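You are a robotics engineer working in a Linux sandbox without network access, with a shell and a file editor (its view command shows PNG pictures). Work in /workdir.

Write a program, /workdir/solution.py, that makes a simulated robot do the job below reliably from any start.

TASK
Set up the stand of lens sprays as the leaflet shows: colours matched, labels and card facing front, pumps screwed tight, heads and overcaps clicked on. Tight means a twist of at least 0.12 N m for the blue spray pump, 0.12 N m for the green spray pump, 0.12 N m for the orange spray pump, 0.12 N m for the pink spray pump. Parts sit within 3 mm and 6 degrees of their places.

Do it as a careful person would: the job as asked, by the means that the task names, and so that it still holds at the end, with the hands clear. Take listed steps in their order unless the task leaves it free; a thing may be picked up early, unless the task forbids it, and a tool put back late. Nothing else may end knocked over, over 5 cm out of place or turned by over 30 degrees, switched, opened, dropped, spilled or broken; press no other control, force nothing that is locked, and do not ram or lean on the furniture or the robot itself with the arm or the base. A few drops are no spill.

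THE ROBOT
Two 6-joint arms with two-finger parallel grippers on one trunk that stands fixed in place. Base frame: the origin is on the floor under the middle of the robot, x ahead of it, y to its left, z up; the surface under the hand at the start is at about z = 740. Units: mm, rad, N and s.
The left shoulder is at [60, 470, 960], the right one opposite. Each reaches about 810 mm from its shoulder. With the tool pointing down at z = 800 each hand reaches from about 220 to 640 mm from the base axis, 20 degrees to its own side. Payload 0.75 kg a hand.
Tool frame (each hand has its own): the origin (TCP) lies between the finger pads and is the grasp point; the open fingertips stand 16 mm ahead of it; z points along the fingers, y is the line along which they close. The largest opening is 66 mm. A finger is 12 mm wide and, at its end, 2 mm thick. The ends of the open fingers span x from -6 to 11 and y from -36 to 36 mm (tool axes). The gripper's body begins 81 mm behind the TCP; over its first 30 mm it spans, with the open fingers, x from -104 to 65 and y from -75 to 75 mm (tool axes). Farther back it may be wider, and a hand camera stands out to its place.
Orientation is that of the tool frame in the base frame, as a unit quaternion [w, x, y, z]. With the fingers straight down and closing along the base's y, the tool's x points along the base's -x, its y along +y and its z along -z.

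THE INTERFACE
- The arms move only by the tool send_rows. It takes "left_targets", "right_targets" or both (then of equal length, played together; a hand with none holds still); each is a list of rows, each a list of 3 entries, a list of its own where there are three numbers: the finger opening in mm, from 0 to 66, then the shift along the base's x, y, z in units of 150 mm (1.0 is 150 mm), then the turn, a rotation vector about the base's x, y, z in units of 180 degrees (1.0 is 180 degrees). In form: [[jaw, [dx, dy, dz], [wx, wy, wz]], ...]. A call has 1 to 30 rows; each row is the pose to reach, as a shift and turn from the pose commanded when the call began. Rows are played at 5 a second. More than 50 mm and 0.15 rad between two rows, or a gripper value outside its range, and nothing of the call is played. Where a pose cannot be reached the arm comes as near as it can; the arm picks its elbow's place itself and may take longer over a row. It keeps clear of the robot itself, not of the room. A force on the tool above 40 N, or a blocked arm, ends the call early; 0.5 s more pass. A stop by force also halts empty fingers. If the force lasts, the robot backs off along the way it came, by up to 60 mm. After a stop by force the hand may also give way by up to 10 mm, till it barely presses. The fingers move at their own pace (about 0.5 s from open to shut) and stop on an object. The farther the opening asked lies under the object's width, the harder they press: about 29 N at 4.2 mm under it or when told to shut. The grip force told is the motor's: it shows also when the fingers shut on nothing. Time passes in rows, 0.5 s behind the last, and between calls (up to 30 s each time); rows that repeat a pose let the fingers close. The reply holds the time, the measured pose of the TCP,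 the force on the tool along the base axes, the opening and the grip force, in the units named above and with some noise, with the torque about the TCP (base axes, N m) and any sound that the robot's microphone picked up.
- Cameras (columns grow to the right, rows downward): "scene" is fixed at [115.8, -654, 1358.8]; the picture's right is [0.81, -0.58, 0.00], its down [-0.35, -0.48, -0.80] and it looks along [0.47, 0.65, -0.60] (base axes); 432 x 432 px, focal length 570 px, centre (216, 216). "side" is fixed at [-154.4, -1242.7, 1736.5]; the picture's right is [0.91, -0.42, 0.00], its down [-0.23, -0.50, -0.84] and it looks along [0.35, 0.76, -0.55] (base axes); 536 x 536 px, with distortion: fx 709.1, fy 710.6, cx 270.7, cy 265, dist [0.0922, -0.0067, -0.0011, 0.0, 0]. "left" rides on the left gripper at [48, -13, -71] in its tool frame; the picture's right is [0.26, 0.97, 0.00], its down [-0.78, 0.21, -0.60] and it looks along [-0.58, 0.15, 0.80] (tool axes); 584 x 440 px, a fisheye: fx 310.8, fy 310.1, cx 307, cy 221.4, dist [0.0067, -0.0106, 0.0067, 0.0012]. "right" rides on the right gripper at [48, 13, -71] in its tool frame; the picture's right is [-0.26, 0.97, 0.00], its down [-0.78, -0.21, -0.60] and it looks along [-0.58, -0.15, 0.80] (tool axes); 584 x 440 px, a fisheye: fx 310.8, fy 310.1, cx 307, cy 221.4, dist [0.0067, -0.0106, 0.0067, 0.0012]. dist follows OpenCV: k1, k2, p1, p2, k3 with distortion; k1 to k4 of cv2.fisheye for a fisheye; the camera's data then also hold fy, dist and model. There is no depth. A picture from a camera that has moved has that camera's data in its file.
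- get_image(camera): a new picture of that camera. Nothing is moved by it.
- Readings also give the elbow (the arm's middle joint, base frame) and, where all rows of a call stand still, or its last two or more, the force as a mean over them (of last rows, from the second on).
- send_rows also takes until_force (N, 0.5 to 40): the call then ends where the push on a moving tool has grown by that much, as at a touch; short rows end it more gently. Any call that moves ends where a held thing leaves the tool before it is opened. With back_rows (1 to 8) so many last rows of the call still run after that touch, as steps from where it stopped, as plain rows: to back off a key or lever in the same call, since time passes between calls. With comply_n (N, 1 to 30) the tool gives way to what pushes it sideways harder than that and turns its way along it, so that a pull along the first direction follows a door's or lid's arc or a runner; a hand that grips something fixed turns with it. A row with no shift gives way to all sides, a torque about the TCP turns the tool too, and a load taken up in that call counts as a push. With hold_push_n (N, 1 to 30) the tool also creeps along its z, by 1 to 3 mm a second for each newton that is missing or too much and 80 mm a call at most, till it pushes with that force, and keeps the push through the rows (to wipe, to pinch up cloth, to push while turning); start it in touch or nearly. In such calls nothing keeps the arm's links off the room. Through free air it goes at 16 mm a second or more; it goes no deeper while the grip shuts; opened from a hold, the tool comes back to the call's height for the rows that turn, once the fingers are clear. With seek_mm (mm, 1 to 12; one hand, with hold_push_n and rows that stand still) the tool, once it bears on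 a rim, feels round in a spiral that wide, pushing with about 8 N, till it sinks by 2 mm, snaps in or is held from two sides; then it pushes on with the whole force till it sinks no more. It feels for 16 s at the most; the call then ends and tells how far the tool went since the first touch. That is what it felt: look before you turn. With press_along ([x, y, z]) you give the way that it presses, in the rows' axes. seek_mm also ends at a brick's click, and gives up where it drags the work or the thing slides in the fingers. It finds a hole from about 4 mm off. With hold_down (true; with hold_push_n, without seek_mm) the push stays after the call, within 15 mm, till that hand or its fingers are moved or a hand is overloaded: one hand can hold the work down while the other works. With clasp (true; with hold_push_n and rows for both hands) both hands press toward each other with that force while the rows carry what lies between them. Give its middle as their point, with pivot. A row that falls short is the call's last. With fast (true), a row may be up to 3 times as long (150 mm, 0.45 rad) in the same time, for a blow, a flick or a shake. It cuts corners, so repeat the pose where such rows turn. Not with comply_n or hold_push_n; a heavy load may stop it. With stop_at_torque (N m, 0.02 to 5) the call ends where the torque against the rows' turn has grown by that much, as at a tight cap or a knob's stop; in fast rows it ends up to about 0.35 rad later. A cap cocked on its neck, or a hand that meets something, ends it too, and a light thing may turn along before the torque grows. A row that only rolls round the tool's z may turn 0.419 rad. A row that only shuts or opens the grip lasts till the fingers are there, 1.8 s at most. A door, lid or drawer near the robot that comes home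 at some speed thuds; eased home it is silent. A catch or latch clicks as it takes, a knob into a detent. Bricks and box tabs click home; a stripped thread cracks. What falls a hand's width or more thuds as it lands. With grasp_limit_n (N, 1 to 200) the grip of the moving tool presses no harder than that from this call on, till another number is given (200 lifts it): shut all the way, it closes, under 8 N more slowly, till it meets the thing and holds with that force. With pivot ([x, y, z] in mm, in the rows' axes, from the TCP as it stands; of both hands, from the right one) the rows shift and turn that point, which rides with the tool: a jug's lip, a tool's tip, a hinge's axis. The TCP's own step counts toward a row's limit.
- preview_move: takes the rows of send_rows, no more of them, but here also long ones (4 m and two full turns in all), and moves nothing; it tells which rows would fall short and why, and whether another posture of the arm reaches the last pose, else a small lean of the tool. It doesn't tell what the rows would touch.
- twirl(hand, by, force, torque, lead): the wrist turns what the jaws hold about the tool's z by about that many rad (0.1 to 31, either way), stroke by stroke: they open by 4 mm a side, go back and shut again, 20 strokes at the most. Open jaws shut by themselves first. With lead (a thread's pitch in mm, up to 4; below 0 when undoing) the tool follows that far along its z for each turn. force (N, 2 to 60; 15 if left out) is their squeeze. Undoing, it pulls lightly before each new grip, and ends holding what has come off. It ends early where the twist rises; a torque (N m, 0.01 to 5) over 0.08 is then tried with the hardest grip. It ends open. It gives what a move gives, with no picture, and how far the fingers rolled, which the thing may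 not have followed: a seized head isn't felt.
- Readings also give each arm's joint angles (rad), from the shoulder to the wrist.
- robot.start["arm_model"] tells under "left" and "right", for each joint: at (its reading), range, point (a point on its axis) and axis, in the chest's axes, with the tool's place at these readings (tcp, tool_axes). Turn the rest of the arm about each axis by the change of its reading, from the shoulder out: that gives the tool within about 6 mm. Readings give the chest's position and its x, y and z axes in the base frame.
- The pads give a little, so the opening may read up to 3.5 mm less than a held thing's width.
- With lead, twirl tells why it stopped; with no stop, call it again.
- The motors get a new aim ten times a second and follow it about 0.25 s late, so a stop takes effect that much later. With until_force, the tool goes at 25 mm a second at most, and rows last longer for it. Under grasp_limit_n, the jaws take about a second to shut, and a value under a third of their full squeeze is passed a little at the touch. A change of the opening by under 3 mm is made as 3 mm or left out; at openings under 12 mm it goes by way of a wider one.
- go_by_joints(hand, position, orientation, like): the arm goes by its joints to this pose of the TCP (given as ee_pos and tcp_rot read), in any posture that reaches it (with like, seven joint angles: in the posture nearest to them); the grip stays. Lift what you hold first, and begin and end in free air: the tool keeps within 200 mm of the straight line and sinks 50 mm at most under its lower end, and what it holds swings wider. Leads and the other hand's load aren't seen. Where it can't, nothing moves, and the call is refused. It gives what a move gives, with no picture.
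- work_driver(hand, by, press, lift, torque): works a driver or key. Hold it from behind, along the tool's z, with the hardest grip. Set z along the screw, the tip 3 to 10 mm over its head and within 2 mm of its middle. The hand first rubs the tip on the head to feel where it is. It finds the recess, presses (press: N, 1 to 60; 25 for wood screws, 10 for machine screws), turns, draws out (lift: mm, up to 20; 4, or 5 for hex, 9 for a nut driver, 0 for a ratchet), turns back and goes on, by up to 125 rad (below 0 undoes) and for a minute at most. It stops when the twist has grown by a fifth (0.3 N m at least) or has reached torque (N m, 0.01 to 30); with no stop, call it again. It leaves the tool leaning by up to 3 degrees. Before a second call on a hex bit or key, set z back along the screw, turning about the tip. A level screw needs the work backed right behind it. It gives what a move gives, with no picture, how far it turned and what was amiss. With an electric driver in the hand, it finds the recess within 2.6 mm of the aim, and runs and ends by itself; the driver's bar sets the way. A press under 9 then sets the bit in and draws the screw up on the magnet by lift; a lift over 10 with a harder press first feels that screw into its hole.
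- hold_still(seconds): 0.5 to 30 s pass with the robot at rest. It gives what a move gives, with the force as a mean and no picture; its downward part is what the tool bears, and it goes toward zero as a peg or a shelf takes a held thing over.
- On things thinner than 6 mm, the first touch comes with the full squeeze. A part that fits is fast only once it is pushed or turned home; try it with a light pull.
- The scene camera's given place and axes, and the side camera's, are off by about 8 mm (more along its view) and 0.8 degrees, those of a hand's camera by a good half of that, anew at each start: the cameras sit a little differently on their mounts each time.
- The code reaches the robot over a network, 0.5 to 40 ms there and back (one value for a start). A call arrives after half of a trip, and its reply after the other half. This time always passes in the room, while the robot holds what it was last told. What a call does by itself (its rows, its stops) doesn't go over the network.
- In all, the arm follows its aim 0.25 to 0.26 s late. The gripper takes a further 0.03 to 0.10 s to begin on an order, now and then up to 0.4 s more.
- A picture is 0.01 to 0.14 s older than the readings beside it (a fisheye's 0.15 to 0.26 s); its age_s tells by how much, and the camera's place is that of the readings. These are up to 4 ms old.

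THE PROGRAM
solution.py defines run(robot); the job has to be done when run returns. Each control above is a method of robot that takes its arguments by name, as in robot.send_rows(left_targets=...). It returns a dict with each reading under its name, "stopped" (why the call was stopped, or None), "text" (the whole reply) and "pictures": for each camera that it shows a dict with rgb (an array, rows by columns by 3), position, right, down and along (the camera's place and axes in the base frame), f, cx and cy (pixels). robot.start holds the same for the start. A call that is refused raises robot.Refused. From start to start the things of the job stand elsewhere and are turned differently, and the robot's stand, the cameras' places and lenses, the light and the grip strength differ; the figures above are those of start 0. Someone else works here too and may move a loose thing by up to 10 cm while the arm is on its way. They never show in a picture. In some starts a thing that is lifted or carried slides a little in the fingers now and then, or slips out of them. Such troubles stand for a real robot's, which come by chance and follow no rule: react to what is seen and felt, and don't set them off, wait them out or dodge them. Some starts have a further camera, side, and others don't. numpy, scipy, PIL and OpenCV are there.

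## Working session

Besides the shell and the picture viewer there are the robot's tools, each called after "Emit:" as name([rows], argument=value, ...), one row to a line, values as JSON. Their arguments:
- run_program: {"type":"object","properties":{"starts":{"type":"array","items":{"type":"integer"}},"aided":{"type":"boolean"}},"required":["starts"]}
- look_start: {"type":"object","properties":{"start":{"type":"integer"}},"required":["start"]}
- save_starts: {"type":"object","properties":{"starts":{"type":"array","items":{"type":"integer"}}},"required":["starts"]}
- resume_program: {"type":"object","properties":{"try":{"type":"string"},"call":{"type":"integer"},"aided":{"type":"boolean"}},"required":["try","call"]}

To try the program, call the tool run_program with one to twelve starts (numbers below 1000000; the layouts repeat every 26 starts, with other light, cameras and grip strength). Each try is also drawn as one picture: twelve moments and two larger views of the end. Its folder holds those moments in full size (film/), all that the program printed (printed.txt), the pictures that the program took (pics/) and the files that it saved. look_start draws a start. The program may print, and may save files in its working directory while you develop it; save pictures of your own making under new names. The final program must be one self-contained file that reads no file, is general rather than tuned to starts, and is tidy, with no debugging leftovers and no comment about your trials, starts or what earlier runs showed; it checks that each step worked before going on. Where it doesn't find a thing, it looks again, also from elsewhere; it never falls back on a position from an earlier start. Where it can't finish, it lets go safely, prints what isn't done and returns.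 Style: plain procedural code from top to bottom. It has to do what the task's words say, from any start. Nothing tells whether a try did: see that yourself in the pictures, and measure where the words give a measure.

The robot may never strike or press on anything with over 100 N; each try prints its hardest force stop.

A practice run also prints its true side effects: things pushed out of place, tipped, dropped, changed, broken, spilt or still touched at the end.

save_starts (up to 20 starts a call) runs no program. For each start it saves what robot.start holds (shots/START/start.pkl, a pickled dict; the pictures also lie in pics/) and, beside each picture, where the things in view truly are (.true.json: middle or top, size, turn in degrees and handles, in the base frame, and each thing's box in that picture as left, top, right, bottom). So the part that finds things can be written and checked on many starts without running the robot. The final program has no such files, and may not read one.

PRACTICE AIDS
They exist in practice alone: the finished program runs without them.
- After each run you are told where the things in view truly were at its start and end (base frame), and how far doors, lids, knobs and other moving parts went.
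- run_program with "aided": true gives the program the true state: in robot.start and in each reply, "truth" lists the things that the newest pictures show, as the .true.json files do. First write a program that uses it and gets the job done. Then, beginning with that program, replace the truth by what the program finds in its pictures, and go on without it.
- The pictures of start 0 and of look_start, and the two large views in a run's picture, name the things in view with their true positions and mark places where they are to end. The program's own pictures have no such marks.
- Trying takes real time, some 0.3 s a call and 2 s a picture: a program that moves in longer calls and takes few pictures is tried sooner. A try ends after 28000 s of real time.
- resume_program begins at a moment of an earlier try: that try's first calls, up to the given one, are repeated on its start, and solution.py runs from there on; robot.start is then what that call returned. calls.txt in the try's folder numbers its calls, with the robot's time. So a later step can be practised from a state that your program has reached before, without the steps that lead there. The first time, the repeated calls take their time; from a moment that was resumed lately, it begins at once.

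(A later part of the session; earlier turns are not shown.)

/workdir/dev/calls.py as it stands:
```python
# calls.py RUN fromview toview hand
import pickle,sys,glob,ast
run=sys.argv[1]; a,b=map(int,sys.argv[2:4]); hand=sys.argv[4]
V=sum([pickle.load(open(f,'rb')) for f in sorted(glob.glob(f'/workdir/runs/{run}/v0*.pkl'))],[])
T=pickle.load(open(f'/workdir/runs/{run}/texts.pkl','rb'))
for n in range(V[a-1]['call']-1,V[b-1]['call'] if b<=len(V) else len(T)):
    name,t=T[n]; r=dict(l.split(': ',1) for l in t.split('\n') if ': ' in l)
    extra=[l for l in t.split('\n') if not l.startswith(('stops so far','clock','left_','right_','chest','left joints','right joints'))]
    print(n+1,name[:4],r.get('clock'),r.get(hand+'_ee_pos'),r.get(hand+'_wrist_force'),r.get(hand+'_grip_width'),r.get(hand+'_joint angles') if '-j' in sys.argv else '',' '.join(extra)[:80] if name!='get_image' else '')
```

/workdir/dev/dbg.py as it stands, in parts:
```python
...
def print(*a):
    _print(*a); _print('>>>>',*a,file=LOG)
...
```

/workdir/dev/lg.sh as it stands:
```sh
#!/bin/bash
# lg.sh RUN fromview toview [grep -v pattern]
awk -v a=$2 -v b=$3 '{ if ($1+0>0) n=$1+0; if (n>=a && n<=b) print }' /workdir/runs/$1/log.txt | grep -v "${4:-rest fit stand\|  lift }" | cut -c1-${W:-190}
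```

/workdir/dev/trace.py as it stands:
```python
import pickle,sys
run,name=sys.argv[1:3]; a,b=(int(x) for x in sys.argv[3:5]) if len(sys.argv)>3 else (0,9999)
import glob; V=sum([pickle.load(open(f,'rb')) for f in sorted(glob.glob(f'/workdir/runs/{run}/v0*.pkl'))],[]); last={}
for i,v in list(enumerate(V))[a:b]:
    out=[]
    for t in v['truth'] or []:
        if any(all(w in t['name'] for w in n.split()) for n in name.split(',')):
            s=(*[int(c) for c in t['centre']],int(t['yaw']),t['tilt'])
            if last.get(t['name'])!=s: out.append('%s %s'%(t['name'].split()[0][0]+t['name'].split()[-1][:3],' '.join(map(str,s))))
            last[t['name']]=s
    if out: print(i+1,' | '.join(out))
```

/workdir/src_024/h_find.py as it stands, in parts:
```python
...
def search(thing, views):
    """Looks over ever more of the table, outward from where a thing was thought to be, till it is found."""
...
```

```bash
cd /workdir && W=160 dev/lg.sh 024_start41 296 346 'rest fit stand\|  lift \|rest fit .* bottle'; python3 dev/trace.py 024_start41 "orange head,orange bottle" 296 350
```

```text
 296 rest fit orange head 0.59 [ 0.84  1.36 -1.02] 1.81
 297 rest fit orange head 0.55 [ 0.17 -0.35 -0.14] 0.34
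 297     desc (1.1)2.2/0.9 (0.5)3.3/3.4 (0.9)0.0/0.7 [ 0.11 -1.37] -0.9 
 297 width 12.5 31.1
 298 held fit orange head [0.53 0.44 0.28 0.38 0.17 0.17 0.22 0.14] [-1.53  0.13  0.68] [-0.18 -1.61  0.21]
 298 MARK held_orange_head 1812
 299 held fit orange head [0.56 0.46 0.4  0.36 0.12 0.12 0.12 0.1 ] [0.18 0.01 0.15] [-0.35 -0.27 -0.85]
 299 rest fit orange pump 0.36 [-0.26  0.16  0.33] -0.0
 300 WATCHED True
 301 held fit orange head [0.54 0.44 0.4  0.38 0.13 0.14 0.18 0.11] [-0.05  0.02 -0.28] [-0.46  0.03 -0.68]
 301 rest fit orange pump 0.41 [-0.56  0.3   0.63] -0.0
 302 rest fit orange pump 0.36 [ 0.12 -0.05  0.12] 0.0
 302   side 0.36 [-0.25 -0.4   1.67] angle 63.39 depth -1.09 rest -1.39
 302     desc (2.4)4.0/1.5 (2.5)4.0/2.4 (1.8)4.0/4.9 (0.9)2.3/3.3 (1.3)0.0/2.9 (0.7)0.0/-0.2 (0.6)0.0/1.1 [0.33 0.3 ] 5.6 
 303 held fit orange head [0.51 0.42 0.4  0.37 0.15 0.14 0.22 0.13] [ 0.06 -0.04  0.53] [-0.42  0.24 -0.43]
 303 rest fit orange pump 0.25 [-0.37  0.28  0.54] 0.0
 304 rest fit orange pump 0.17 [ 0.05  0.   -0.01] 0.0
 304   side 0.17 [-0.5  -0.37  1.12] angle 60.79 depth -1.09 rest -0.82
 304   MISS orange head [0.08 0.51] 5.88 [-0.18  0.32  0.66]
 304     desc (0.5)2.3/-0.2 (1.3)2.3/-0.5 (1.8)0.0/0.8 (0.7)2.3/-0.4 (1.2)2.3/-0.1 [0.72 1.66] 6.3 STOP
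 305 held fit orange head [0.5  0.41 0.36 0.38 0.16 0.12 0.2  0.12] [-0.43  0.21  0.02] [ 0.2  -0.37  0.36]
 305 rest fit orange pump 0.24 [-0.06  0.72  0.74] 0.0
 306 rest fit orange pump 0.18 [ 0.34 -0.04  0.2 ] -0.0
 306   side 0.18 [-0.84 -0.3   1.03] angle 60.61 depth -1.09 rest -0.58
 306   DOWN orange head [-0.23  0.03  5.95] [-0.6, -0.1, 5.0]
 306     RUB 23 5.9 0.7,-1.1,6.0 0.9,-0.7,6.0 0.9,-0.7,6.0 1.2,-0.7,5.9 -0.2,-0.6,5.6 -2.0,-0.7,5.6 0.0,-0.3,5.7 1.8,1.5,5.7 0.6,1.1,5.4 0.6,1.1,5.4 0.4,1.1,5.5
 306     desc (2.4)2.3/-0.0 (2.6)2.3/-0.0 (2.9)2.3/0.4 (3.5)2.3/0.0 [3.42 0.58] 5.5 STOP
 307 held fit orange head [0.5  0.41 0.35 0.38 0.13 0.15 0.21 0.11] [ 0.01 -0.   -0.27] [-0.07 -0.26 -0.  ]
 307 rest fit orange pump 0.26 [0.07 0.46 0.96] 0.0
 308 rest fit orange pump 0.26 [ 0.34 -0.11  0.15] 0.0
 308   side 0.26 [-0.19 -0.19  0.55] angle 60.5 depth -1.09 rest -0.43
 308   DOWN orange head [2.29 1.68 5.54] [-5.9, -4.6, 14.2]
 308    press [-0.54  0.28 -0.21] [-6.03, -4.9, 17.96]
 308    press [-0.54  0.33 -0.32] [-1.2, 1.83, 21.41]
 308    press [ -3.22  -0.45 -11.56] [-2.37, -1.13, 19.88]
 309 held fit orange head [0.22 0.15 0.18 0.07 0.09 0.08 0.1  0.09] [ 0.8  -0.25 -0.39] [-2.31  0.52 -3.38]
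 309 rest fit orange pump 0.22 [0.56 0.07 0.37] -0.0
 310 rest fit orange pump 0.18 [ 0.43 -0.16  0.58] -0.0
 310   side 0.0 [0. 0. 0.] angle 59.46 depth -1.09 rest 0.0
 310 PRESSED orange head [ 1.53  3.25 -3.92]
 311 ALONG [0.22 0.39] [ 0.32 -0.11 13.49]
 311     desc (0.6)4.0/1.7 (2.5)4.0/6.9 (1.5)3.3/1.8 (2.2)1.6/0.3 (0.4)1.2/1.5 (0.9)0.0/2.5 (1.4)0.0/0.6 (1.5)0.0/1.0 [-0.76  0.74] 6.0 
 312 held fit orange head [0.12 0.1  0.07 0.06 0.14 0.05 0.07 0.05] [ 0.41 -0.11  0.09] [-17.68   1.41 -26.2 ]
 312 rest fit orange pump 0.3 [-0.15  0.14  0.32] -0.0
 313 rest fit orange pump 0.28 [0.03 0.02 0.15] -0.0
 313   side 0.19 [-0.02 -0.75  2.54] angle 56.73 depth -1.09 rest -2.33
 313   MISS orange head [0.68 0.6 ] 6.53 [ 1.07  1.8  31.78]
>>>> orange head: the orange head cannot be brought to its place as it is held
 313 TROUBLE click_on 1893
 314 MARK held_orange_head 1895
 315 held fit orange head [0.05 0.08 0.05 0.08 0.07 0.14 0.04 0.08] [-0.54  0.25  0.47] [17.78 -0.   25.53]
 315 rest fit orange pump 0.49 [-0.22  0.14  0.33] -0.0
 316 WATCHED True
 317 held fit orange head [0.24 0.19 0.11 0.19 0.09 0.07 0.08 0.1 ] [-0.39  0.15  0.21] [ 0.74 -0.4   1.04]
 317 rest fit orange pump 0.36 [-0.1  -0.07  0.17] 0.0
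 318 rest fit orange pump 0.46 [0.   0.12 0.11] 0.0
 318   side 0.12 [0.02 0.07 0.  ] angle 75.24 depth -1.09 rest -0.01
 318     desc (2.6)4.0/2.1 (1.6)4.0/0.1 (0.2)4.0/3.6 (0.3)4.0/2.1 (0.6)4.0/4.3 (1.3)0.0/2.4 (1.3)0.0/-0.1 [-0.21 -0.11] 8.2 
 319 held fit orange head [0.2  0.16 0.15 0.08 0.17 0.06 0.09 0.09] [ 0.11 -0.    0.09] [-1.15 -0.04 -1.45]
 319 rest fit orange pump 0.36 [-0.13 -0.09  0.15] 0.0
 320 rest fit orange pump 0.37 [ 0.02 -0.03  0.07] 0.0
 320   side 0.19 [1.06 0.08 0.47] angle 74.33 depth -1.09 rest -0.93
 320   MISS orange head [-0.39  0.23] 8.36 [0.4  0.63 1.46]
 320     desc (0.5)0.0/-0.8 (3.2)0.0/0.1 (0.9)0.0/-0.0 (0.6)0.0/0.7 (0.4)2.3/1.3 (1.6)0.0/0.0 (1.6)0.0/-0.5 (0.3)2.3/-0.1 (1.1)0.0/2.3 (0.8)2.3/1.6 (1.0)2.3/-0.
 321 held fit orange head [0.3  0.25 0.22 0.15 0.26 0.14 0.05 0.21] [ 0.12 -0.09 -0.08] [-1.04 -0.2  -1.45]
 321 rest fit orange pump 0.25 [ 0.22 -0.04  0.1 ] 0.0
 322 rest fit orange pump 0.27 [-0.04 -0.1   0.22] 0.0
 322   side 0.07 [ 0.55  0.47 -0.66] angle 71.74 depth -1.09 rest 0.39
 322   DOWN orange head [ 0.61  1.33 -1.96] [-0.1, 1.1, 2.6]
 322    press [-0.69 -1.02 -2.42] [-3.97, -3.93, 4.92]
 322    press [-0.66 -0.95 -2.63] [-5.25, -5.03, 9.26]
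 322    press [-0.67 -1.02 -2.63] [2.53, 2.2, 12.79]
 322    press [-0.56 -1.   -2.74] [2.98, 3.78, 17.31]
 322    press [-0.89 -1.32 -2.76] [-2.27, -2.42, 20.07]
 322    press [-0.77 -1.34 -2.96] [4.02, 5.15, 26.13]
 323 held fit orange head [0.32 0.27 0.26 0.1  0.17 0.16 0.05 0.11] [-0.18  0.06  0.24] [-0.8  -0.55 -1.16]
 323 rest fit orange pump 0.19 [ 0.53 -0.01  0.25] 0.0
 324 rest fit orange pump 0.28 [ 0.84  0.18 -0.37] -0.0
 324   side 0.11 [-0.46  0.5  -1.37] angle 71.31 depth -1.09 rest 1.49
 324 PRESSED orange head [-0.1   0.58 -5.33]
 326 rest fit orange pump 0.17 [ 0.15 -0.33 -0.08] 0.0
 326 rest fit orange head 0.19 [-0.16  0.04 -0.28] 1.33
 326 rest fit orange pump 0.17 [ 0.36 -0.56 -0.15] 0.0
 326 rest fit orange head 0.22 [ 0.53 -0.31 -0.47] -0.06
 326 RESULT orange head [-0.16  0.04 -0.28] 0.74 [0.19 0.18]
 326 TOP right 15.0 55.0
 327 rest fit orange pump 0.17 [-0.08 -1.11 -0.19] 0.0
 327 rest fit orange head 0.19 [ 0.69 -0.22  0.02] -1.43
 328 rest fit orange pump 0.12 [-0.12  0.03  0.27] 0.0
 328 rest fit orange head 0.17 [ 0.91 -0.56  0.37] 6.88
>>>> orange head: the orange head is not where it was
 328 TROUBLE click_on 1947
 330 rest fit orange pump 0.13 [0.14 0.23 0.28] -0.0
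 330 rest fit orange head 0.27 [ 1.8  -2.25  0.98] -1.07
 330 TOP right 30.0 55.0
 331 rest fit orange pump 0.16 [-0.03 -0.01  0.14] -0.0
 331 rest fit orange head 0.24 [ 2.89 -1.67  0.28] 3.07
 332 rest fit orange pump 0.17 [-0.09 -0.11  0.31] -0.0
 332 rest fit orange head 0.2 [-1.3  -3.3  -0.49] 4.91
 333 rest fit orange pump 0.17 [-0.17 -0.1   0.35] -0.0
 333 rest fit orange head 0.13 [ 1.79 -2.47 -0.58] 2.6
 333     desc (3.4)3.2/3.3 (0.9)0.0/1.4 (0.9)0.0/-0.0 (0.9)0.0/-0.9 (0.9)0.0/-0.2 (1.1)0.0/1.1 [-0.79 -0.04] 0.6 
 333    press [-0.81  0.32 -4.32] [-0.45, -0.41, 2.44]
 333    press [ -3.16  -1.77 -11.76] [-1.57, -1.17, 1.8]
 335 rest fit orange pump 0.17 [-0.13 -0.07  0.35] -0.0
 335 rest fit orange head 0.05 [-0.76 -0.01 -1.37] 0.19
 335 rest fit orange pump 0.16 [-0.07 -0.04  0.28] -0.0
 335 rest fit orange head 0.06 [ 1.29 -0.72  2.3 ] 0.44
>>>> orange head: the orange head is not seen in its place
 335 TROUBLE click_on 1972
 337 rest fit orange pump 0.22 [-0.04 -0.03  0.05] 0.0
 337 rest fit orange head 0.14 [-1.93 -0.02 -1.62] 1.18
 338 rest fit orange pump 0.3 [ 0.02 -0.26  0.2 ] 0.0
 338 rest fit orange head 0.17 [ 4.36 -1.73 -1.06] -0.44
 339 rest fit orange pump 0.13 [ 0.12 -0.77  0.07] 0.0
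 339 rest fit orange head 0.16 [-0.02 -0.57  0.02] -1.1
>>>> orange head: the orange head is not found
 345 TROUBLE click_on 1994
 346 MARK head_pink 1996
297 obot 563 -109 796 -92 0 | ohea 543 -270 756 -90 0
298 ohea 542 -271 777 -90 0
299 ohea 533 -103 883 -91 1
300 ohea 561 -106 874 -91 1
303 ohea 562 -108 858 -92 2
304 obot 563 -109 796 -91 0
305 obot 564 -108 796 -89 1 | ohea 563 -107 859 -92 1
307 obot 565 -109 796 -90 2 | ohea 566 -106 859 -92 1
309 obot 564 -108 796 -90 0 | ohea 565 -103 859 -82 9
311 ohea 565 -103 873 -83 8
312 ohea 564 -106 870 -87 7
314 ohea 563 -105 881 -87 7
315 ohea 563 -110 896 -90 8
316 ohea 561 -106 888 -58 8
319 ohea 561 -108 873 -57 7
321 ohea 562 -107 861 -59 8
323 obot 564 -109 796 -90 0 | ohea 561 -108 859 -59 8
325 ohea 487 -122 756 46 90
```

```bash
cd /workdir && cat > dev/hs.py <<'E'
import sys,glob,re
for run in sys.argv[2:]:
  for d in sorted(glob.glob(f'/workdir/runs/{run}_*')):
    cur=None; out={}
    for l in open(d+'/log.txt'):
        m=re.search(r'MARK (\w+?)_(\w+)',l)
        if m and m[1] not in('held','screw'): cur=m[2] if m[1]==sys.argv[1] else None
        if not cur: continue
        o=out.setdefault(cur,[])
        f=lambda s:[float(x) for x in s.split()]
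        if m:=re.search(r'MISS \w+ \w+ \[(.*?)\] (\S+)',l): v=f(m[1]); o.append('m%.1f@%.1f'%((v[0]**2+v[1]**2)**.5,float(m[2])))
        elif m:=re.search(r'(DOWN|PRESSED) \w+ \w+ \[(.*?)\]',l): v=f(m[2]); o.append(m[1][0]+'%.1f@%.1f'%((v[0]**2+v[1]**2)**.5,v[2]))
        elif m:=re.search(r'RUB (\d+)',l): o.append('RUB'+m[1])
        elif 'snap' in l: o.append('SNAP')
        elif ' TOP ' in l: o.append('TOP')
        elif '>>>>' in l: o.append('!!')
    for c,o in out.items(): print(d.split('t')[-1],c[0],' '.join(o)[:200])
E
python3 dev/hs.py head 024; W=160 dev/lg.sh 024_start41 361 386 'rest fit stand\|  lift \|rest fit .* bottle' | grep -v pink | head -40
```

```text
26 b !! m0.8@10.4 D0.2@5.7 RUB9 D0.4@2.6 SNAP
26 g m1.7@7.9 m0.4@8.6 D0.9@4.3 SNAP
26 o m0.1@9.8 D0.3@5.5 SNAP
26 p m0.1@9.9 D0.6@4.8 SNAP
32 b !! m0.4@7.7 D0.4@5.0 SNAP
32 g m0.3@6.5 D0.3@5.3 SNAP
32 o m0.7@9.9 D0.6@4.5 SNAP
32 p m1.2@11.9 D0.3@5.3 SNAP
35 b m1.4@10.8 D0.6@5.6 RUB23 D0.4@3.8 SNAP
35 g m0.1@6.6 D0.2@2.4 SNAP
35 o m1.1@8.2 D0.3@5.7 RUB16 D0.3@4.0 SNAP
35 p m1.5@7.9 m2.4@8.3 m0.5@6.0 D0.8@4.9 P0.7@-5.4 TOP TOP SNAP
36 b m0.3@8.6 D0.4@5.2 SNAP
36 g m0.7@8.7 D0.2@4.7 SNAP
36 o m1.0@7.2 D2.4@6.7 RUB23 D2.1@7.0 m1.6@8.9 m2.3@8.2 m2.9@8.3 m0.4@6.8 D0.3@6.4 RUB6 D0.4@3.9 SNAP
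36 p m0.7@9.8 D0.2@4.4 SNAP
38 b m0.5@10.3 D0.5@5.1 SNAP
38 g m0.2@6.4 D0.3@5.1 SNAP
38 o m0.4@7.2 D1.3@4.3 SNAP
38 p m0.3@7.0 D0.5@5.5 SNAP
41 b m0.2@8.2 D0.1@5.8 RUB11 D0.5@3.3 SNAP
41 g m0.4@7.1 D0.2@5.1 SNAP
41 o m0.5@5.9 D0.2@6.0 RUB23 D2.8@5.5 P3.6@-3.9 m0.9@6.5 !! m0.5@8.4 D1.5@-2.0 P0.6@-5.3 TOP !! TOP !! !! TOP TOP
41 p m0.7@13.1 D0.1@5.1 SNAP
44 b m0.4@10.4 D0.3@5.5 SNAP
44 g m0.5@6.6 D0.2@4.4 SNAP
44 o m0.6@6.1 D1.3@5.0 SNAP
44 p m0.6@9.1 D0.5@5.8 RUB11 D0.1@2.7 SNAP
45 b m2.5@10.6 m0.8@9.6 D0.8@4.4 SNAP
45 g m0.4@11.0 D0.4@5.9 RUB3 D0.6@4.3 SNAP
45 o m0.6@8.5 D2.0@3.9 SNAP
45 p m0.1@8.8 D0.8@4.9 SNAP
46 b !! m0.6@10.1 D0.7@4.3 SNAP
46 g m0.5@7.5 D0.3@5.5 SNAP
46 o m0.7@8.4 D0.5@4.7 SNAP
46 p m0.5@8.2 D0.1@4.8 SNAP
47 b !! m0.7@10.7 D1.0@6.0 RUB9 D0.5@4.5 SNAP
47 g m1.2@10.8 D0.5@5.5 SNAP
47 o m0.9@8.3 D1.1@6.6 RUB23 D6.0@6.3 m1.3@9.5 D2.8@6.8 RUB23 D2.5@6.5 m2.1@9.2 m0.5@7.7 D0.4@5.3 SNAP
47 p m0.7@9.7 D0.4@4.6 SNAP
49 b m0.5@9.4 D0.5@5.1 SNAP
49 g m1.5@9.2 D2.2@3.2 SNAP
49 o m1.5@10.9 D0.7@6.6 RUB21 D0.4@3.2 SNAP
49 p m0.7@9.3 D0.9@4.7 SNAP
51 b m0.7@6.7 D0.3@4.5 SNAP
51 g m0.2@8.0 D0.9@5.5 SNAP
51 o m0.9@9.1 D0.2@6.4 RUB14 SNAP
 362   side 0.51 [ 0.73 -0.17  0.36] angle 63.82 depth -2.68 rest -0.74
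 362    press [ 0.04 -0.88 -1.92] [-4.77, -4.01, 8.14]
 362    press [-0.21 -0.68 -2.51] [-2.23, -2.25, 11.08]
 362   SAID heard: snap
 362    press [-0.19 -0.8  -5.43] [1.13, 0.63, 14.17]
 364 SNAPPED 1 0
 364 MARK head_orange 2063
 365 rest fit orange pump 0.43 [-0.03 -0.03  0.1 ] -0.0
 365 rest fit orange head 0.18 [-1.14  4.04 -1.06] -0.4
 366 rest fit orange pump 0.59 [-0.03 -0.2   0.15] 0.0
 366 rest fit orange head 0.13 [ 2.13 -0.37  0.57] -1.3
 367 rest fit orange pump 0.29 [-0.28  0.01  0.02] -0.0
 367 rest fit orange head 0.24 [ 3.6  -0.63 -0.36] 1.4
 367 TOP right -15.0 55.0
 368 rest fit orange pump 0.47 [ 0.02 -0.03  0.08] -0.0
 368 rest fit orange head 0.28 [2.7  2.13 0.11] -4.81
 369 rest fit orange pump 0.45 [-0.03 -0.    0.13] -0.0
 369 rest fit orange head 0.25 [-0.92  1.29 -0.49] -3.57
 370 rest fit orange pump 0.45 [-0.31  0.13  0.45] -0.0
 370 rest fit orange head 0.24 [ 1.31  0.29 -1.47] 1.45
 370     desc (2.3)3.2/6.5 [-0.92 -0.18] -1.3 
 370    press [-1.32 -2.02 -4.03] [1.21, 2.36, 3.4]
 370    press [-1.32 -2.67 -6.75] [-0.54, 0.97, 6.16]
 370    press [-2.39 -2.58 -7.57] [-4.06, -3.31, 8.65]
 370    press [-2.28 -2.53 -7.78] [5.47, 6.46, 14.32]
 370    press [-2.12 -2.45 -7.87] [4.62, 7.17, 18.17]
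 370    press [-2.41 -2.59 -7.88] [-4.71, -3.62, 19.36]
 370    press [-2.66 -2.72 -7.89] [-3.92, -2.4, 23.48]
 370    press [-2.77 -2.73 -7.89] [1.93, 3.8, 27.03]
 370    press [-2.87 -2.83 -7.99] [2.41, 4.1, 28.28]
 370    press [-2.78 -2.75 -7.99] [-2.75, -1.95, 29.44]
 370    press [-3.16 -3.04 -8.2 ] [-8.78, -8.21, 30.76]
 370    press [-3.03 -2.62 -8.3 ] [2.15, 4.19, 34.17]
 372 rest fit orange pump 0.45 [-0.25  0.13  0.4 ] 0.0
 372 rest fit orange head 0.23 [0.65 1.34 0.27] -2.34
 372 rest fit orange pump 0.45 [-0.25  0.13  0.4 ] 0.0
 372 rest fit orange head 0.07 [-0.36 -0.64 -2.03] 0.03
 372 RESULT orange head [1.   2.51 0.47] -2.6 [0.23 0.06]
 372 TOP right -15.0 55.0
 373 rest fit orange pump 0.45 [ 0.02 -0.01  0.12] -0.0
```

```bash
cd /workdir && for s in 26 46 47; do grep -B3 -A0 'fingers did not close' runs/024_start$s/log.txt | cut -c1-150; done; python3 dev/calls.py 024_start26 281 282 right | tail -8; grep -h 'width 1[0-5]' runs/024_start{26,44,46,47,49}/log.txt | tr '\n' ';'; echo; python3 dev/trace.py 024_start32 "blue head" 0 290;python3 dev/trace.py 024_start35 "orange overcap" 0 345; python3 dev/trace.py 024_start38 "green overcap" 0 318
```

```text
 281 rest fit blue head 0.32 [-0.26 -0.03  0.27] 0.0
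 281     desc (0.8)1.7/0.9 (1.4)0.0/-0.1 (1.9)0.0/0.2 (2.0)0.0/0.0 (0.5)2.7/1.5 (0.5)1.1/0.3 (0.8)0.0/1.3 [0.28 0.07] -0.4 
 281 width 0.0 20.5
>>>> blue head: the fingers did not close on the blue head
 282 rest fit blue head 0.34 [ 0.15 -0.03 -0.18] 0.07
 282     desc (1.2)0.0/-0.1 (0.2)3.2/1.5 (1.3)0.0/1.9 [-0.34  0.17] -0.2 
 282 width 0.0 25.7
>>>> blue head: the fingers did not close on the blue head
 286 rest fit blue head 0.38 [ 0.12  0.16 -0.22] -0.01
 286     desc (0.6)2.2/2.8 (0.3)1.4/0.5 (0.5)0.9/0.6 (1.5)0.0/0.2 (1.5)0.0/0.5 (1.4)0.0/-0.5 (0.8)0.0/1.0 [ 0.01 -0.49] -1.0 
 286 width 0.0 25.0
>>>> blue head: the fingers did not close on the blue head
1625 send 2151.6 [303.1, -426.2, 1011.8] [4.3, 1.7, 2.9] 24.5  
1626 send 2152.3 [303.1, -426.2, 1011.8] [4.8, 2.4, 1.4] 24.5  
1627 send 2153.1 [303.1, -426.2, 1011.8] [4.2, 2.1, 3.5] 24.5  
1628 send 2155.2 [303.1, -426.2, 1011.8] [4.8, 1.6, 2.3] 24.5  
1629 send 2156.4 [303.1, -426.2, 1011.8] [5.8, 2.7, 2.5] 24.5  
1630 send 2159.3 [303.1, -426.2, 1011.8] [5.3, 2.0, 2.2] 24.5  
1631 send 2161.2 [303.1, -426.2, 1011.8] [6.7, 2.0, 3.1] 24.5  
1632 get_ None None None None  
 275 width 12.5 28.0; 288 width 12.5 28.3; 304 width 12.5 28.4; 310 width 12.5 28.0; 326 width 12.7 27.9; 340 width 12.5 27.3; 283 width 12.4 30.2; 289 width 12.4 29.2; 303 width 12.7 30.5; 317 width 12.4 30.3; 331 width 12.4 29.9; 288 width 12.3 33.1; 294 width 12.5 32.7; 308 width 12.5 33.2; 314 width 12.5 33.5; 328 width 12.2 32.8; 342 width 12.2 33.2; 293 width 12.6 32.8; 309 width 12.4 31.9; 323 width 12.4 32.1; 353 width 12.4 31.6; 274 width 12.6 27.0; 280 width 12.8 26.9; 298 width 12.8 27.0; 312 width 12.6 27.4; 328 width 12.4 27.1;
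1 bhea 549 -298 756 155 0
279 bhea 569 -248 756 155 0
280 bhea 573 -236 756 155 0
289 bhea 574 -236 776 156 0
290 bhea 419 -67 792 -105 2
1 oove 366 -246 760 -120 90
26 oove 368 -247 760 -30 90
222 oove 398 -208 760 148 90
224 oove 397 -207 760 148 90
344 oove 397 -206 786 148 90
345 oove 420 -199 787 65 92
1 gove 373 -270 762 -90 0
310 gove 430 -292 762 -99 0
311 gove 463 -305 762 -100 0
317 gove 466 -306 788 -100 0
318 gove 494 -59 897 18 1
```

```bash
cd /workdir && W=200 dev/lg.sh 024_start32 436 450 'rest fit .* \(bottle\|pump\|cap\)'; python3 dev/trace.py 024_start32 "card" 430 450; python3 dev/calls.py 024_start32 439 441 left -j
```

```text
 436 rest fit stand 0.38 [-0.6  -0.96 -0.25] -0.16
 436 rest fit stand 0.37 [-0.33 -0.13 -0.32] -0.23
 436 RESULT pink cap [-0.49 -0.13  0.49] -0.19 [0.5  0.42]
 436 SNAPPED 1 0
 436 MARK card 2398
 436 PLAN card ([('left', (158), [([-70.0, 30.0], '', 18.7), ([-92.0, 30.0], '', 2.5)])], 20)
 437 rest fit card 0.66 [ 1.81 -0.74  1.66] 0.18
 438 rest fit card 0.6 [-0.39  0.18 -0.62] -0.17
 439 rest fit card 0.55 [ 0.1  -0.23 -0.1 ] -0.06
 439     desc (1.7)4.0/3.8 (1.3)0.0/1.3 (0.6)1.3/0.3 (0.4)1.0/1.0 [ 0.39 -0.1 ] 0.1 
 439 width 18.2 10.4
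 439    lift [-2.23  0.74 -0.3 ] [ 0.5   0.17 -0.77]
 439    lift [-1.95  0.59 -0.27] [ 0.69  0.34 -0.58]
 439    lift [-1.86  0.19  0.23] [ 0.7   0.17 -0.74]
 439    lift [-0.75 -1.79  3.28] [ 0.33 -0.51 -0.49]
 439    lift [-0.98 -2.77  5.8 ] [-0.02 -0.04 -0.14]
 439    lift [-1.61 -3.02 13.61] [-0.38  0.38  0.12]
 439    lift [-2.08 -3.32 19.58] [-0.26  0.6   0.02]
 439    lift [-2.17 -4.44 23.89] [ 0.12  0.05 -0.43]
 439    lift [-2.98 -4.96 24.68] [ 0.    0.42 -0.5 ]
 439    lift [-2.11 -5.63 27.25] [ 0.17  0.39 -0.38]
 439    lift [-3.22 -5.4  27.44] [ 0.28  0.68 -0.7 ]
 439    lift [-2.32 -5.47 28.05] [ 0.24  0.46 -0.7 ]
 439   SAID stopped in row 3 (left hand): the force on the tool passed its limit at 40 N (the readings are from after the stop); the commanded pose is now the measured one
>>>> card: the left arm was stopped: stopped in row 3 (left hand): the force on the tool passed its limit at 40 N (the readings are from after the stop); the commanded pose is now the measured one
 439 TROUBLE card_to_slot 2426
 440 rest fit stand 0.34 [-0.39  1.54  0.51] 0.09
 440   SAID stopped in row 5 (left hand): the held thing left the tool; the commanded pose is now the measured one
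>>>> card: the left arm was stopped: stopped in row 5 (left hand): the held thing left the tool; the commanded pose is now the measured one
 440 TROUBLE card_to_slot 2431
 441 rest fit stand 0.34 [ 0.08 -0.26 -0.55] -0.02
 442 rest fit card 0.06 [-1.26  1.55 -0.37] -0.0
 443 rest fit card 0.08 [ 2.42 -0.74  0.04] 0.26
 444 rest fit card 0.14 [ 1.55 -0.05 -0.55] 0.61
>>>> card: the card is not where it was
 444 TROUBLE card_to_slot 2446
 445 rest fit stand 0.33 [ 0.53 -0.96 -0.05] 0.13
 446 rest fit card 0.06 [ 0.87  1.24 -1.52] -0.47
 447 rest fit card 0.09 [ 1.58 -3.02  1.16] -0.24
 448 rest fit card 0.17 [ 0.26 -0.53  0.33] 0.41
>>>> card: the card is not where it was
 448 TROUBLE card_to_slot 2458
 449 rest fit stand 0.35 [-0.51  1.02 -0.08] -0.13
>>>> Not done: card
 449 MARK end 2462
431 hcar 689 130 835 -90 4
440 hcar 685 127 855 -89 5
441 hcar 696 131 835 -90 4
2405 get_ None None None None None 
2406 send 3035.3 [681.4, 190.6, 924.3] [-13.6, 3.2, 1.2] 34.9 [0.206, 0.974, 0.0, 0.77, 1.035, 1.018, -1.501] 
2407 send 3036.6 [684.6, 183.3, 912.0] [-8.6, 2.4, 2.3] 34.9 [0.22, 1.004, 0.0, 0.752, 1.031, 0.99, -1.503] 
2408 send 3037.5 [682.4, 182.7, 908.3] [-6.0, 0.4, 1.2] 34.9 [0.22, 1.009, 0.0, 0.752, 1.033, 1.0, -1.501] 
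2409 send 3038.2 [683.2, 183.1, 907.0] [5.1, -1.4, 1.4] 34.9 [0.22, 1.012, 0.0, 0.749, 1.033, 0.998, -1.506] 
2410 send 3038.9 [683.2, 183.3, 906.7] [5.2, -1.1, 2.7] 34.9 [0.22, 1.012, 0.0, 0.75, 1.037, 0.997, -1.51] 
2411 send 3039.7 [683.3, 183.6, 905.8] [4.8, -0.8, 2.7] 34.9 [0.22, 1.012, 0.0, 0.756, 1.038, 0.993, -1.513] 
2412 send 3042.8 [683.9, 185.3, 904.8] [1.0, 1.0, 0.7] 18.2 [0.216, 1.012, 0.0, 0.756, 1.038, 0.995, -1.525] 
2413 send 3044.5 [681.7, 186.2, 904.5] [3.4, -0.6, -5.4] 16.6 [0.215, 1.014, 0.0, 0.747, 1.025, 1.012, -1.52] 
2414 send 3045.4 [682.0, 186.1, 904.5] [-2.0, 0.2, -5.4] 17.0 [0.215, 1.016, 0.0, 0.742, 1.018, 1.012, -1.511] 
2415 send 3046.4 [682.1, 185.7, 905.0] [5.2, 0.7, -5.6] 16.6 [0.216, 1.016, 0.0, 0.742, 1.019, 1.012, -1.515] 
2416 send 3047.3 [683.3, 183.6, 908.0] [17.3, -2.7, -6.2] 17.3 [0.22, 1.011, 0.0, 0.745, 1.028, 1.0, -1.522] 
2417 send 3048.2 [683.1, 182.6, 910.5] [17.9, -2.8, -8.4] 17.3 [0.22, 1.009, 0.0, 0.745, 1.03, 1.0, -1.51] 
2418 send 3049.1 [682.7, 182.4, 918.2] [3.1, -0.7, -6.7] 17.3 [0.222, 0.998, 0.0, 0.738, 1.023, 1.007, -1.482] 
2419 send 3050.6 [682.4, 182.2, 924.1] [3.3, -1.7, -7.2] 16.6 [0.222, 0.991, 0.0, 0.73, 1.011, 1.018, -1.463] 
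2420 send 3052.1 [682.5, 181.2, 928.3] [1.8, -2.1, -8.6] 15.7 [0.223, 0.993, 0.0, 0.71, 0.998, 1.028, -1.456] 
2421 send 3053.1 [681.7, 180.7, 929.1] [16.4, -4.9, -9.0] 15.4 [0.223, 0.993, 0.0, 0.709, 0.998, 1.033, -1.45] 
2422 send 3054.5 [682.7, 180.1, 931.6] [29.1, -9.4, -10.1] 15.4 [0.225, 0.993, 0.0, 0.698, 0.988, 1.035, -1.436] 
2423 send 3055.7 [681.6, 180.4, 931.8] [21.9, -9.4, -11.5] 15.0 [0.225, 0.995, 0.0, 0.693, 0.984, 1.044, -1.431] 
2424 send 3057.3 [682.5, 180.3, 932.4] [16.8, -8.4, -13.3] 15.0 [0.225, 0.997, 0.0, 0.691, 0.986, 1.042, -1.435] 
2425 send 3058.4 [681.8, 180.6, 932.9] [-3.9, 2.7, 1.2] 14.7 [0.223, 0.993, 0.0, 0.696, 0.993, 1.042, -1.447] stopped in row 3 (left hand): the force on the tool passed its limit at 40 N (th
2426 go_b 3059.1 [680.5, 180.4, 932.7] [9.1, -2.0, 0.2] 14.1 [0.222, 0.993, 0.0, 0.7, 0.997, 1.049, -1.464] 
2427 send 3063.0 [680.3, 180.3, 932.4] [11.5, -1.3, -0.4] 14.1 [0.222, 0.991, 0.0, 0.702, 0.998, 1.049, -1.466] 
2428 get_ None None None None None 
2429 send 3067.4 [680.0, 180.5, 931.8] [14.4, -1.6, 1.8] 13.8 [0.222, 0.991, 0.0, 0.703, 1.0, 1.051, -1.468] 
2430 send 3069.8 [593.6, 114.6, 1018.4] [-7.1, 2.9, -0.7] 0.0 [0.358, 0.721, 0.0, 0.913, 0.956, 1.112, -1.351] stopped in row 5 (left hand): the held thing left the tool; the commanded pose i
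2431 go_b 3070.6 [593.0, 114.4, 1017.3] [7.7, -3.0, 1.4] 0.0 [0.358, 0.721, 0.0, 0.918, 0.958, 1.11, -1.353] 
2432 send 3072.9 [592.9, 113.9, 1017.8] [2.5, -1.6, 1.5] 12.2 [0.358, 0.721, 0.0, 0.918, 0.962, 1.11, -1.354] 
2433 send 3075.7 [585.6, 146.1, 1049.1] [15.0, -4.6, 0.0] 12.2 [0.305, 0.642, 0.0, 0.948, 0.948, 1.194, -1.33] 
2434 send 3076.6 [541.1, 146.4, 1098.4] [13.4, -4.5, 1.6] 12.2 [0.333, 0.449, 0.0, 1.112, 0.932, 1.183, -1.292] 
2435 send 3079.9 [293.4, 440.5, 1005.6] [6.3, -1.7, 1.0] 12.2 [0.194, -0.548, 0.0, 2.276, -0.086, 1.194, 0.223] 
2436 send 3083.8 [293.4, 440.6, 1005.6] [5.8, -0.9, 2.4] 12.2 [0.194, -0.548, 0.0, 2.276, -0.086, 1.194, 0.223] 
2437 get_ None None None None None 
```

```bash
cd /workdir && n=$(grep 'MARK card ' runs/024_start45/log.txt | awk '{print $1}'); W=150 dev/lg.sh 024_start45 $n 520 'rest fit .* \(bottle\|pump\|cap\)' | awk '/corner/{c++; if(c%3) next} /  lift/{l++; if (l%3) next} {print}' | tail -n +5; python3 dev/trace.py 024_start45 "card" $n 520 | awk 'NR<8||NR%5==0' | tr '\n' ';'
```

```text
 404 MARK card 2283
 404 PLAN card ([('left', (158), [([-75.0, 20.0], '', 16.2), ([-89.0, 20.0], '', 7.4)])], 14)
 405 rest fit card 0.63 [ 3.34 -3.76  3.9 ] -0.29
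 406 rest fit card 0.55 [-0.48  0.56 -0.77] -0.19
 407 rest fit card 0.49 [ 0.12 -0.23 -0.85] -0.03
 407     desc (2.8)0.0/0.1 [0.01 0.29] 0.1 
 407 width 5.8 12.6
 407    lift [-1.4  -1.27  4.65] [ 0.55  0.   -0.25]
 407    lift [-0.7  -1.79 17.26] [-0.37  0.49  0.05]
 407 width 2.9 2.3
 408 held fit card [0.08 0.67] [ 10.17  -1.99 -14.36] [2.49 5.06 0.6 ]
 408 MARK card_left 2305
 410 rest fit stand 0.46 [ 0.03 -0.05  1.17] -0.15
 410 held fit card [0.36 0.39 0.23 0.21 0.1  0.07] [3.41 3.23 1.29] [-2.88  0.35 -0.6 ]
 410 MARK card_over 2313
 411 held fit card [0.36 0.34 0.27 0.28 0.19 0.13] [-6.38  0.23 -0.58] [ 0.08 -0.26  0.4 ]
 412 held fit card [0.27 0.32 0.32 0.21 0.11 0.14] [ 8.94 -0.6  -9.04] [ 0.06  0.34 -0.28]
 413 held fit card [0.41 0.34 0.32 0.26 0.2  0.11] [ 0.4  -1.02 -0.23] [ 0.06  0.01 -0.28]
 413   corner [-0.52  5.47 26.85] [-0.14  0.15  0.11]
 414 held fit card [0.41 0.34 0.26 0.22 0.22 0.14] [-0.1   1.95  0.09] [-0.23 -0.14  0.16]
 415 held fit card [0.41 0.34 0.33 0.26 0.19 0.12] [-0.93 -0.63  0.17] [0.12 0.02 0.18]
 416 held fit card [0.42 0.34 0.34 0.24 0.22 0.13] [ 0.37 -0.53  0.81] [ 0.06 -0.05 -0.14]
 416   corner [ 1.58 -0.29 21.88] [-0.14 -0.38  0.39]
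 417 held fit card [0.43 0.35 0.28 0.23 0.2  0.11] [0.2  0.86 0.06] [-0.31  0.09  0.04]
 418 held fit card [0.42 0.35 0.33 0.25 0.18 0.12] [-0.03 -0.18 -0.02] [-0.   -0.04  0.05]
 419 held fit card [0.43 0.35 0.34 0.26 0.22 0.12] [-0.12  0.65 -0.24] [-0.14  0.06  0.09]
 419   corner [-0.52 -1.24 20.74] [-0.52 -0.14  0.25]
 420 held fit card [0.44 0.36 0.35 0.23 0.21 0.11] [ 0.11 -0.2  -0.04] [ 0.13 -0.04 -0.02]
 421 held fit card [0.43 0.36 0.36 0.27 0.22 0.12] [-0.5  -0.76  0.42] [ 0.27 -0.11 -0.04]
 422 held fit card [0.43 0.35 0.33 0.29 0.21 0.12] [-1.   -1.33  0.94] [ 0.36 -0.45 -0.13]
 422   corner [-0.98 -1.04 20.34] [-1.23  0.47  0.03]
 423 held fit card [0.42 0.35 0.26 0.26 0.21 0.12] [-0.4  -0.73  0.3 ] [ 0.26 -0.31 -0.13]
 424 held fit card [0.43 0.35 0.21 0.3  0.14 0.12] [-2.53  1.9   2.66] [-0.62 -1.07  0.25]
 425 held fit card [0.43 0.35 0.35 0.29 0.16 0.11] [ 0.59 -0.44  0.22] [ 0.03  0.07 -0.17]
 425   corner [ 1.63 -3.74 34.93] [-1.19 -0.09  0.25]
 426 held fit card [0.41 0.34 0.34 0.27 0.18 0.12] [-0.47  1.19  0.18] [-0.3  -0.01  0.09]
 427 held fit card [0.41 0.34 0.27 0.25 0.2  0.13] [-0.47 -0.35 -0.75] [ 0.21 -0.03  0.13]
 428 held fit card [0.41 0.34 0.32 0.27 0.18 0.11] [ 0.27 -1.02  0.32] [ 0.18  0.11 -0.17]
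 428   corner [ 1.51  0.62 25.61] [-0.76 -0.17 -0.05]
 429 held fit card [0.42 0.34 0.35 0.23 0.21 0.11] [ 0.64 -0.12  0.29] [-0.01 -0.03  0.07]
 430 held fit card [0.42 0.34 0.35 0.23 0.19 0.12] [-0.36  0.28  0.17] [-0.01 -0.2  -0.01]
 431 held fit card [0.42 0.34 0.35 0.24 0.22 0.12] [ 0.23 -0.52  0.05] [ 0.19  0.04 -0.14]
 431   corner [ 1.81 -0.52 20.73] [-0.99  0.02 -0.1 ]
 432 held fit card [0.42 0.35 0.23 0.27 0.24 0.13] [-1.51  1.06  1.65] [-0.41 -0.74 -0.03]
 433 held fit card [0.43 0.35 0.26 0.28 0.21 0.12] [-3.15  0.62  2.38] [-0.07 -1.19  0.32]
 434 held fit card [0.25 0.35 0.26 0.23 0.15 0.12] [-2.34  2.93  2.2 ] [-0.86 -1.09  0.1 ]
 434   corner [ 0.1  -3.94 20.  ] [-3.42 -0.26 -0.11]
 435 held fit card [0.41 0.33 0.26 0.26 0.21 0.14] [-1.31 -2.7  -0.11] [ 0.43 -0.27 -0.09]
 436 held fit card [0.41 0.34 0.33 0.24 0.21 0.13] [-0.44 -1.36  0.47] [ 0.59 -0.43 -0.13]
 437 held fit card [0.41 0.34 0.24 0.22 0.18 0.12] [0.35 0.46 0.11] [0.02 0.08 0.16]
 437   corner [-2.56 -0.83 22.86] [-0.27  0.34 -0.43]
 438 held fit card [0.41 0.34 0.24 0.22 0.18 0.11] [ 0.1  -0.04 -0.09] [-0.   -0.02 -0.01]
 439 held fit card [0.41 0.34 0.24 0.25 0.18 0.11] [-0.06 -0.45  0.19] [ 0.04  0.03 -0.06]
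 440 held fit card [0.41 0.34 0.24 0.25 0.18 0.13] [ 0.03 -0.19  0.15] [-0.04 -0.16 -0.16]
 440   corner [-1.78 -0.12 23.06] [-0.38  0.29 -0.35]
 441 held fit card [0.41 0.34 0.25 0.26 0.2  0.12] [-0.06  0.    0.18] [ 0.03 -0.1   0.07]
 442 held fit card [0.42 0.34 0.26 0.24 0.21 0.13] [-0.29  0.06  0.09] [ 0.02 -0.02 -0.04]
 443 held fit card [0.42 0.34 0.34 0.22 0.19 0.12] [-0.35  0.72 -0.16] [-0.05  0.15  0.19]
 443   corner [-0.9  -0.45 20.82] [-0.66  0.19 -0.3 ]
 444 held fit card [0.42 0.35 0.26 0.22 0.18 0.12] [-0.07  0.32  0.33] [-0.08 -0.14 -0.06]
 445 held fit card [0.42 0.35 0.25 0.22 0.19 0.13] [ 0.11 -0.1   0.25] [-0.1  -0.14 -0.02]
 446 held fit card [0.38 0.36 0.32 0.36 0.21 0.14] [-3.68  0.13  0.92] [ 0.04 -1.1   0.25]
 446   corner [ 0.4  -1.42 17.7 ] [-1.74  0.18 -0.16]
 447 held fit card [0.42 0.36 0.25 0.28 0.22 0.12] [-2.38 -0.91  3.02] [ 0.4  -1.32 -0.21]
 448 held fit card [0.43 0.36 0.26 0.28 0.22 0.13] [-1.04  0.25  1.22] [-0.02 -0.44  0.01]
 449 held fit card [0.42 0.37 0.26 0.37 0.21 0.11] [-3.65 -0.57  1.28] [ 0.14 -1.15 -0.1 ]
 449   corner [ 0.75 -2.32 17.66] [-3.66  0.78 -0.23]
 450 held fit card [0.41 0.34 0.21 0.35 0.15 0.13] [-4.93  0.42  5.23] [-0.38 -2.68 -0.1 ]
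 451 held fit card [0.42 0.35 0.35 0.35 0.16 0.12] [-1.22 -0.81  1.55] [ 0.15 -0.17  0.17]
 452 held fit card [0.41 0.34 0.34 0.27 0.2  0.11] [-0.7   1.02  0.32] [-0.14 -0.11 -0.06]
 452   corner [ 0.63  0.54 27.82] [-2.41  0.02  0.28]
 453 held fit card [0.42 0.34 0.24 0.34 0.16 0.12] [-2.03  0.59 -0.29] [-0.13 -0.14  0.14]
 454 held fit card [0.45 0.36 0.22 0.36 0.15 0.12] [-3.53  2.73  2.86] [-0.35 -2.08 -0.06]
 455 held fit card [0.42 0.34 0.34 0.26 0.23 0.12] [ 1.09 -2.5  -0.32] [0.38 0.33 0.08]
 455   corner [-2.96 -3.14 22.23] [-3.96  0.58 -0.24]
 456 held fit card [0.46 0.37 0.28 0.27 0.22 0.12] [-2.33 -0.6   0.69] [ 0.33 -0.63  0.15]
 457 held fit card [0.44 0.36 0.26 0.37 0.21 0.12] [-3.23 -0.33  1.72] [ 0.11 -1.36 -0.07]
 458 held fit card [0.44 0.36 0.26 0.36 0.21 0.11] [-2.44 -0.58  1.43] [ 0.04 -0.64  0.  ]
 458   corner [ 0.71 -4.05 20.06] [-5.59  0.39 -0.07]
 459 held fit card [0.47 0.38 0.37 0.26 0.21 0.14] [-2.73 -0.22  1.63] [ 0.16 -1.19 -0.3 ]
 460 held fit card [0.46 0.37 0.36 0.21 0.18 0.11] [-0.54  1.06  0.89] [-0.24 -0.52 -0.57]
 461 held fit card [0.28 0.38 0.25 0.38 0.19 0.13] [-12.1    1.35   4.95] [-0.66 -3.99  0.58]
 461   corner [-0.29 -6.64 20.76] [-9.44  0.08 -0.35]
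 462 held fit card [0.45 0.37 0.37 0.29 0.22 0.13] [-0.02 -0.2  -0.11] [-0.1  -0.06 -0.06]
 463 held fit card [0.24 0.31 0.16 0.28 0.15 0.13] [-12.94  -1.35   9.92] [ 0.35 -2.28  0.11]
 464 held fit card [0.36 0.3  0.21 0.17 0.16 0.13] [-1.3  -1.92  1.84] [ 0.49 -0.98  0.03]
 464   corner [-11.95  -5.36  23.45] [-2.78 -0.18  0.65]
 465 held fit card [0.37 0.34 0.22 0.18 0.16 0.11] [-1.96  1.65  0.16] [-0.19 -0.17 -0.02]
 466 held fit card [0.38 0.35 0.24 0.22 0.21 0.14] [-1.89 -0.13  0.7 ] [ 0.04 -0.65 -0.12]
 467 held fit card [0.36 0.32 0.22 0.2  0.18 0.12] [-0.72  1.24  0.58] [-0.42 -0.03  0.16]
 467   corner [-2.37 -2.31 20.06] [-3.21 -1.1   1.02]
 468 held fit card [0.38 0.36 0.25 0.26 0.23 0.1 ] [-0.53 -2.15 -0.64] [ 0.41 -0.37 -0.05]
 469 held fit card [0.37 0.36 0.26 0.23 0.24 0.13] [ 0.86 -1.1  -0.3 ] [0.39 0.12 0.09]
 470 held fit card [0.37 0.36 0.22 0.22 0.22 0.1 ] [ 0.34 -2.39  0.37] [0.77 0.19 0.02]
 470   corner [ 1.33  0.76 19.35] [-3.19 -0.87  1.  ]
 471 held fit card [0.38 0.37 0.25 0.23 0.23 0.11] [ 0.09 -0.94  0.11] [0.57 0.07 0.07]
 472 held fit card [0.3  0.3  0.13 0.16 0.15 0.18] [-1.1   3.73  3.2 ] [-1.61 -0.82  0.45]
 473 held fit card [0.26 0.37 0.25 0.21 0.22 0.13] [-2.84 -0.07 -7.65] [ 0.43 -2.46 -0.51]
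 473   corner [-4.9   7.52 19.87] [-3.2  -0.11  2.35]
 474 held fit card [0.44 0.36 0.26 0.27 0.21 0.11] [-2.36  0.97 -2.45] [-0.23 -0.4   0.16]
 475 held fit card [0.44 0.36 0.36 0.26 0.22 0.14] [-0.61  0.62  2.43] [-0.21 -0.34  0.11]
 476 held fit card [0.46 0.39 0.38 0.22 0.22 0.13] [0.76 2.37 0.89] [-0.5  -0.06 -0.22]
 476   corner [ 2.17 -0.89 20.5 ] [-3.3  -2.47  2.53]
 477 held fit card [0.44 0.36 0.35 0.26 0.22 0.12] [-0.2   0.74 -0.42] [-0.19  0.02  0.23]
 478 held fit card [0.43 0.35 0.36 0.25 0.22 0.12] [ 0.03 -1.31  0.07] [ 0.33  0.06 -0.19]
>>>> card: its corner does not find the groove
 478 TROUBLE card_to_slot 2449
 478    lift [-3.68 -0.11  1.13] [ 0.08  0.76 -0.13]
 478    lift [-3.1   1.13 17.56] [-0.24 -0.05  0.04]
 479 rest fit stand 0.37 [-0.53  0.02 -2.11] 0.33
 479 PLAN card ([('right', (158), [([91.0, 20.0], '', 5.3), ([91.0, 20.0], '', 6.3)])], 0)
 480 held fit card [0.56 0.5  0.51 0.51 0.3  0.23] [-1.71 -1.32  5.01] [-0.28  0.25 -0.8 ]
 481 held fit card [0.56] [-4.58 -1.61  2.62] [ 0.49 -0.48  0.5 ]
 482 held fit card [0.53 0.44 0.25 0.44 0.18 0.18] [-0.76 -0.11  0.28] [-0.02 -0.01  0.05]
 482     desc (1.6)0.0/-0.6 (1.6)0.0/0.5 (1.3)0.0/-0.0 (0.5)2.6/3.2 [-0.52 -0.81] -0.6 
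 482 width 2.0 30.8
 482 MARK card_right 2476
 484 rest fit stand 0.46 [ 1.06 -2.72  0.97] 0.3
 484 held fit card [0.4  0.33 0.2  0.23 0.1  0.11] [ 0.7  -0.64 -0.96] [ 0.13  0.36 -0.12]
 484 MARK card_over 2486
 485 held fit card [0.4  0.33 0.31 0.23 0.15 0.14] [ 0.13  1.19 -1.8 ] [0.08 0.11 0.05]
 486 held fit card [0.39 0.32 0.21 0.23 0.12 0.14] [ 0.37  0.38 -0.59] [ 0.26 -0.07  0.3 ]
 487 held fit card [0.41 0.33 0.22 0.22 0.16 0.14] [-0.06 -0.62 -0.84] [-0.09  0.21 -0.19]
 487   corner [-1.53 -2.6  23.02] [-0.08  0.03 -0.42]
 488 held fit card [0.4  0.33 0.23 0.22 0.16 0.13] [ 0.65 -0.62 -0.15] [ 0.03 -0.    0.09]
 489 held fit card [0.42 0.33 0.23 0.25 0.17 0.12] [-0.08  1.83 -0.34] [-0.12 -0.03  0.38]
 490 held fit card [0.4  0.32 0.23 0.23 0.18 0.13] [-0.1  -0.44  0.35] [ 0.11 -0.08 -0.19]
 490   corner [ 0.23  0.76 22.18] [ 0.04 -0.6  -0.47]
 491 held fit card [0.41 0.33 0.23 0.2  0.16 0.13] [-0.02 -0.89  0.14] [-0.06  0.28 -0.39]
 492 held fit card [0.4  0.33 0.22 0.2  0.16 0.13] [-0.16  0.72  0.46] [-0.14 -0.08  0.08]
 493 held fit card [0.4  0.33 0.24 0.23 0.15 0.13] [-0.27  0.86  0.16] [-0.32 -0.07  0.14]
 493   corner [-1.44  1.49 19.78] [ 0.29 -0.01 -0.32]
 494 held fit card [0.4  0.33 0.22 0.22 0.16 0.12] [-1.13 -0.09  0.09] [ 0.06 -0.06 -0.08]
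 495 held fit card [0.41 0.33 0.26 0.21 0.16 0.12] [0.32 0.69 0.53] [-0.15 -0.06  0.05]
 496 held fit card [0.4  0.33 0.26 0.19 0.2  0.13] [ 0.68 -0.16  0.08] [-0.09  0.1   0.03]
 496   corner [ 0.02  0.   12.77] [-0.04  0.06 -0.26]
 497 held fit card [0.42 0.36 0.27 0.21 0.24 0.12] [-2.95 -0.27 -0.94] [ 0.07  0.18 -0.13]
 498 held fit card [0.45 0.38 0.27 0.21 0.16 0.12] [ 3.52 -0.99 -0.81] [-0.44  0.86 -0.  ]
 499 rest fit card 0.46 [-0.03 -0.09 -0.2 ] 0.12
 499 MISS card 0.46 [-1.22  2.23] [-0.92  1.68  1.65]
>>>> The stand is set up.
 499 MARK end 2520
405 hcar 689 130 835 -90 4;408 hcar 710 136 865 -78 5;409 hcar 607 -32 889 -87 4;410 hcar 607 -31 889 -87 4;411 hcar 609 -30 878 -90 3;412 hcar 605 -31 880 -90 3;413 hcar 608 -36 878 -89 3;416 hcar 608 -41 873 -89 3;422 hcar 607 -40 870 -90 2;427 hcar 606 -39 876 -90 3;433 hcar 609 -40 866 -90 0;439 hcar 607 -41 874 -90 3;447 hcar 609 -42 866 -90 0;453 hcar 612 -36 875 -89 2;458 hcar 609 -37 862 -90 2;463 hcar 587 -34 878 -90 1;468 hcar 605 -25 866 -89 2;473 hcar 599 -28 866 -87 0;478 hcar 600 -37 866 -87 2;486 hcar 607 -27 878 -89 3;492 hcar 606 -22 870 -89 3;499 hcar 609 -27 844 -89 2;
```

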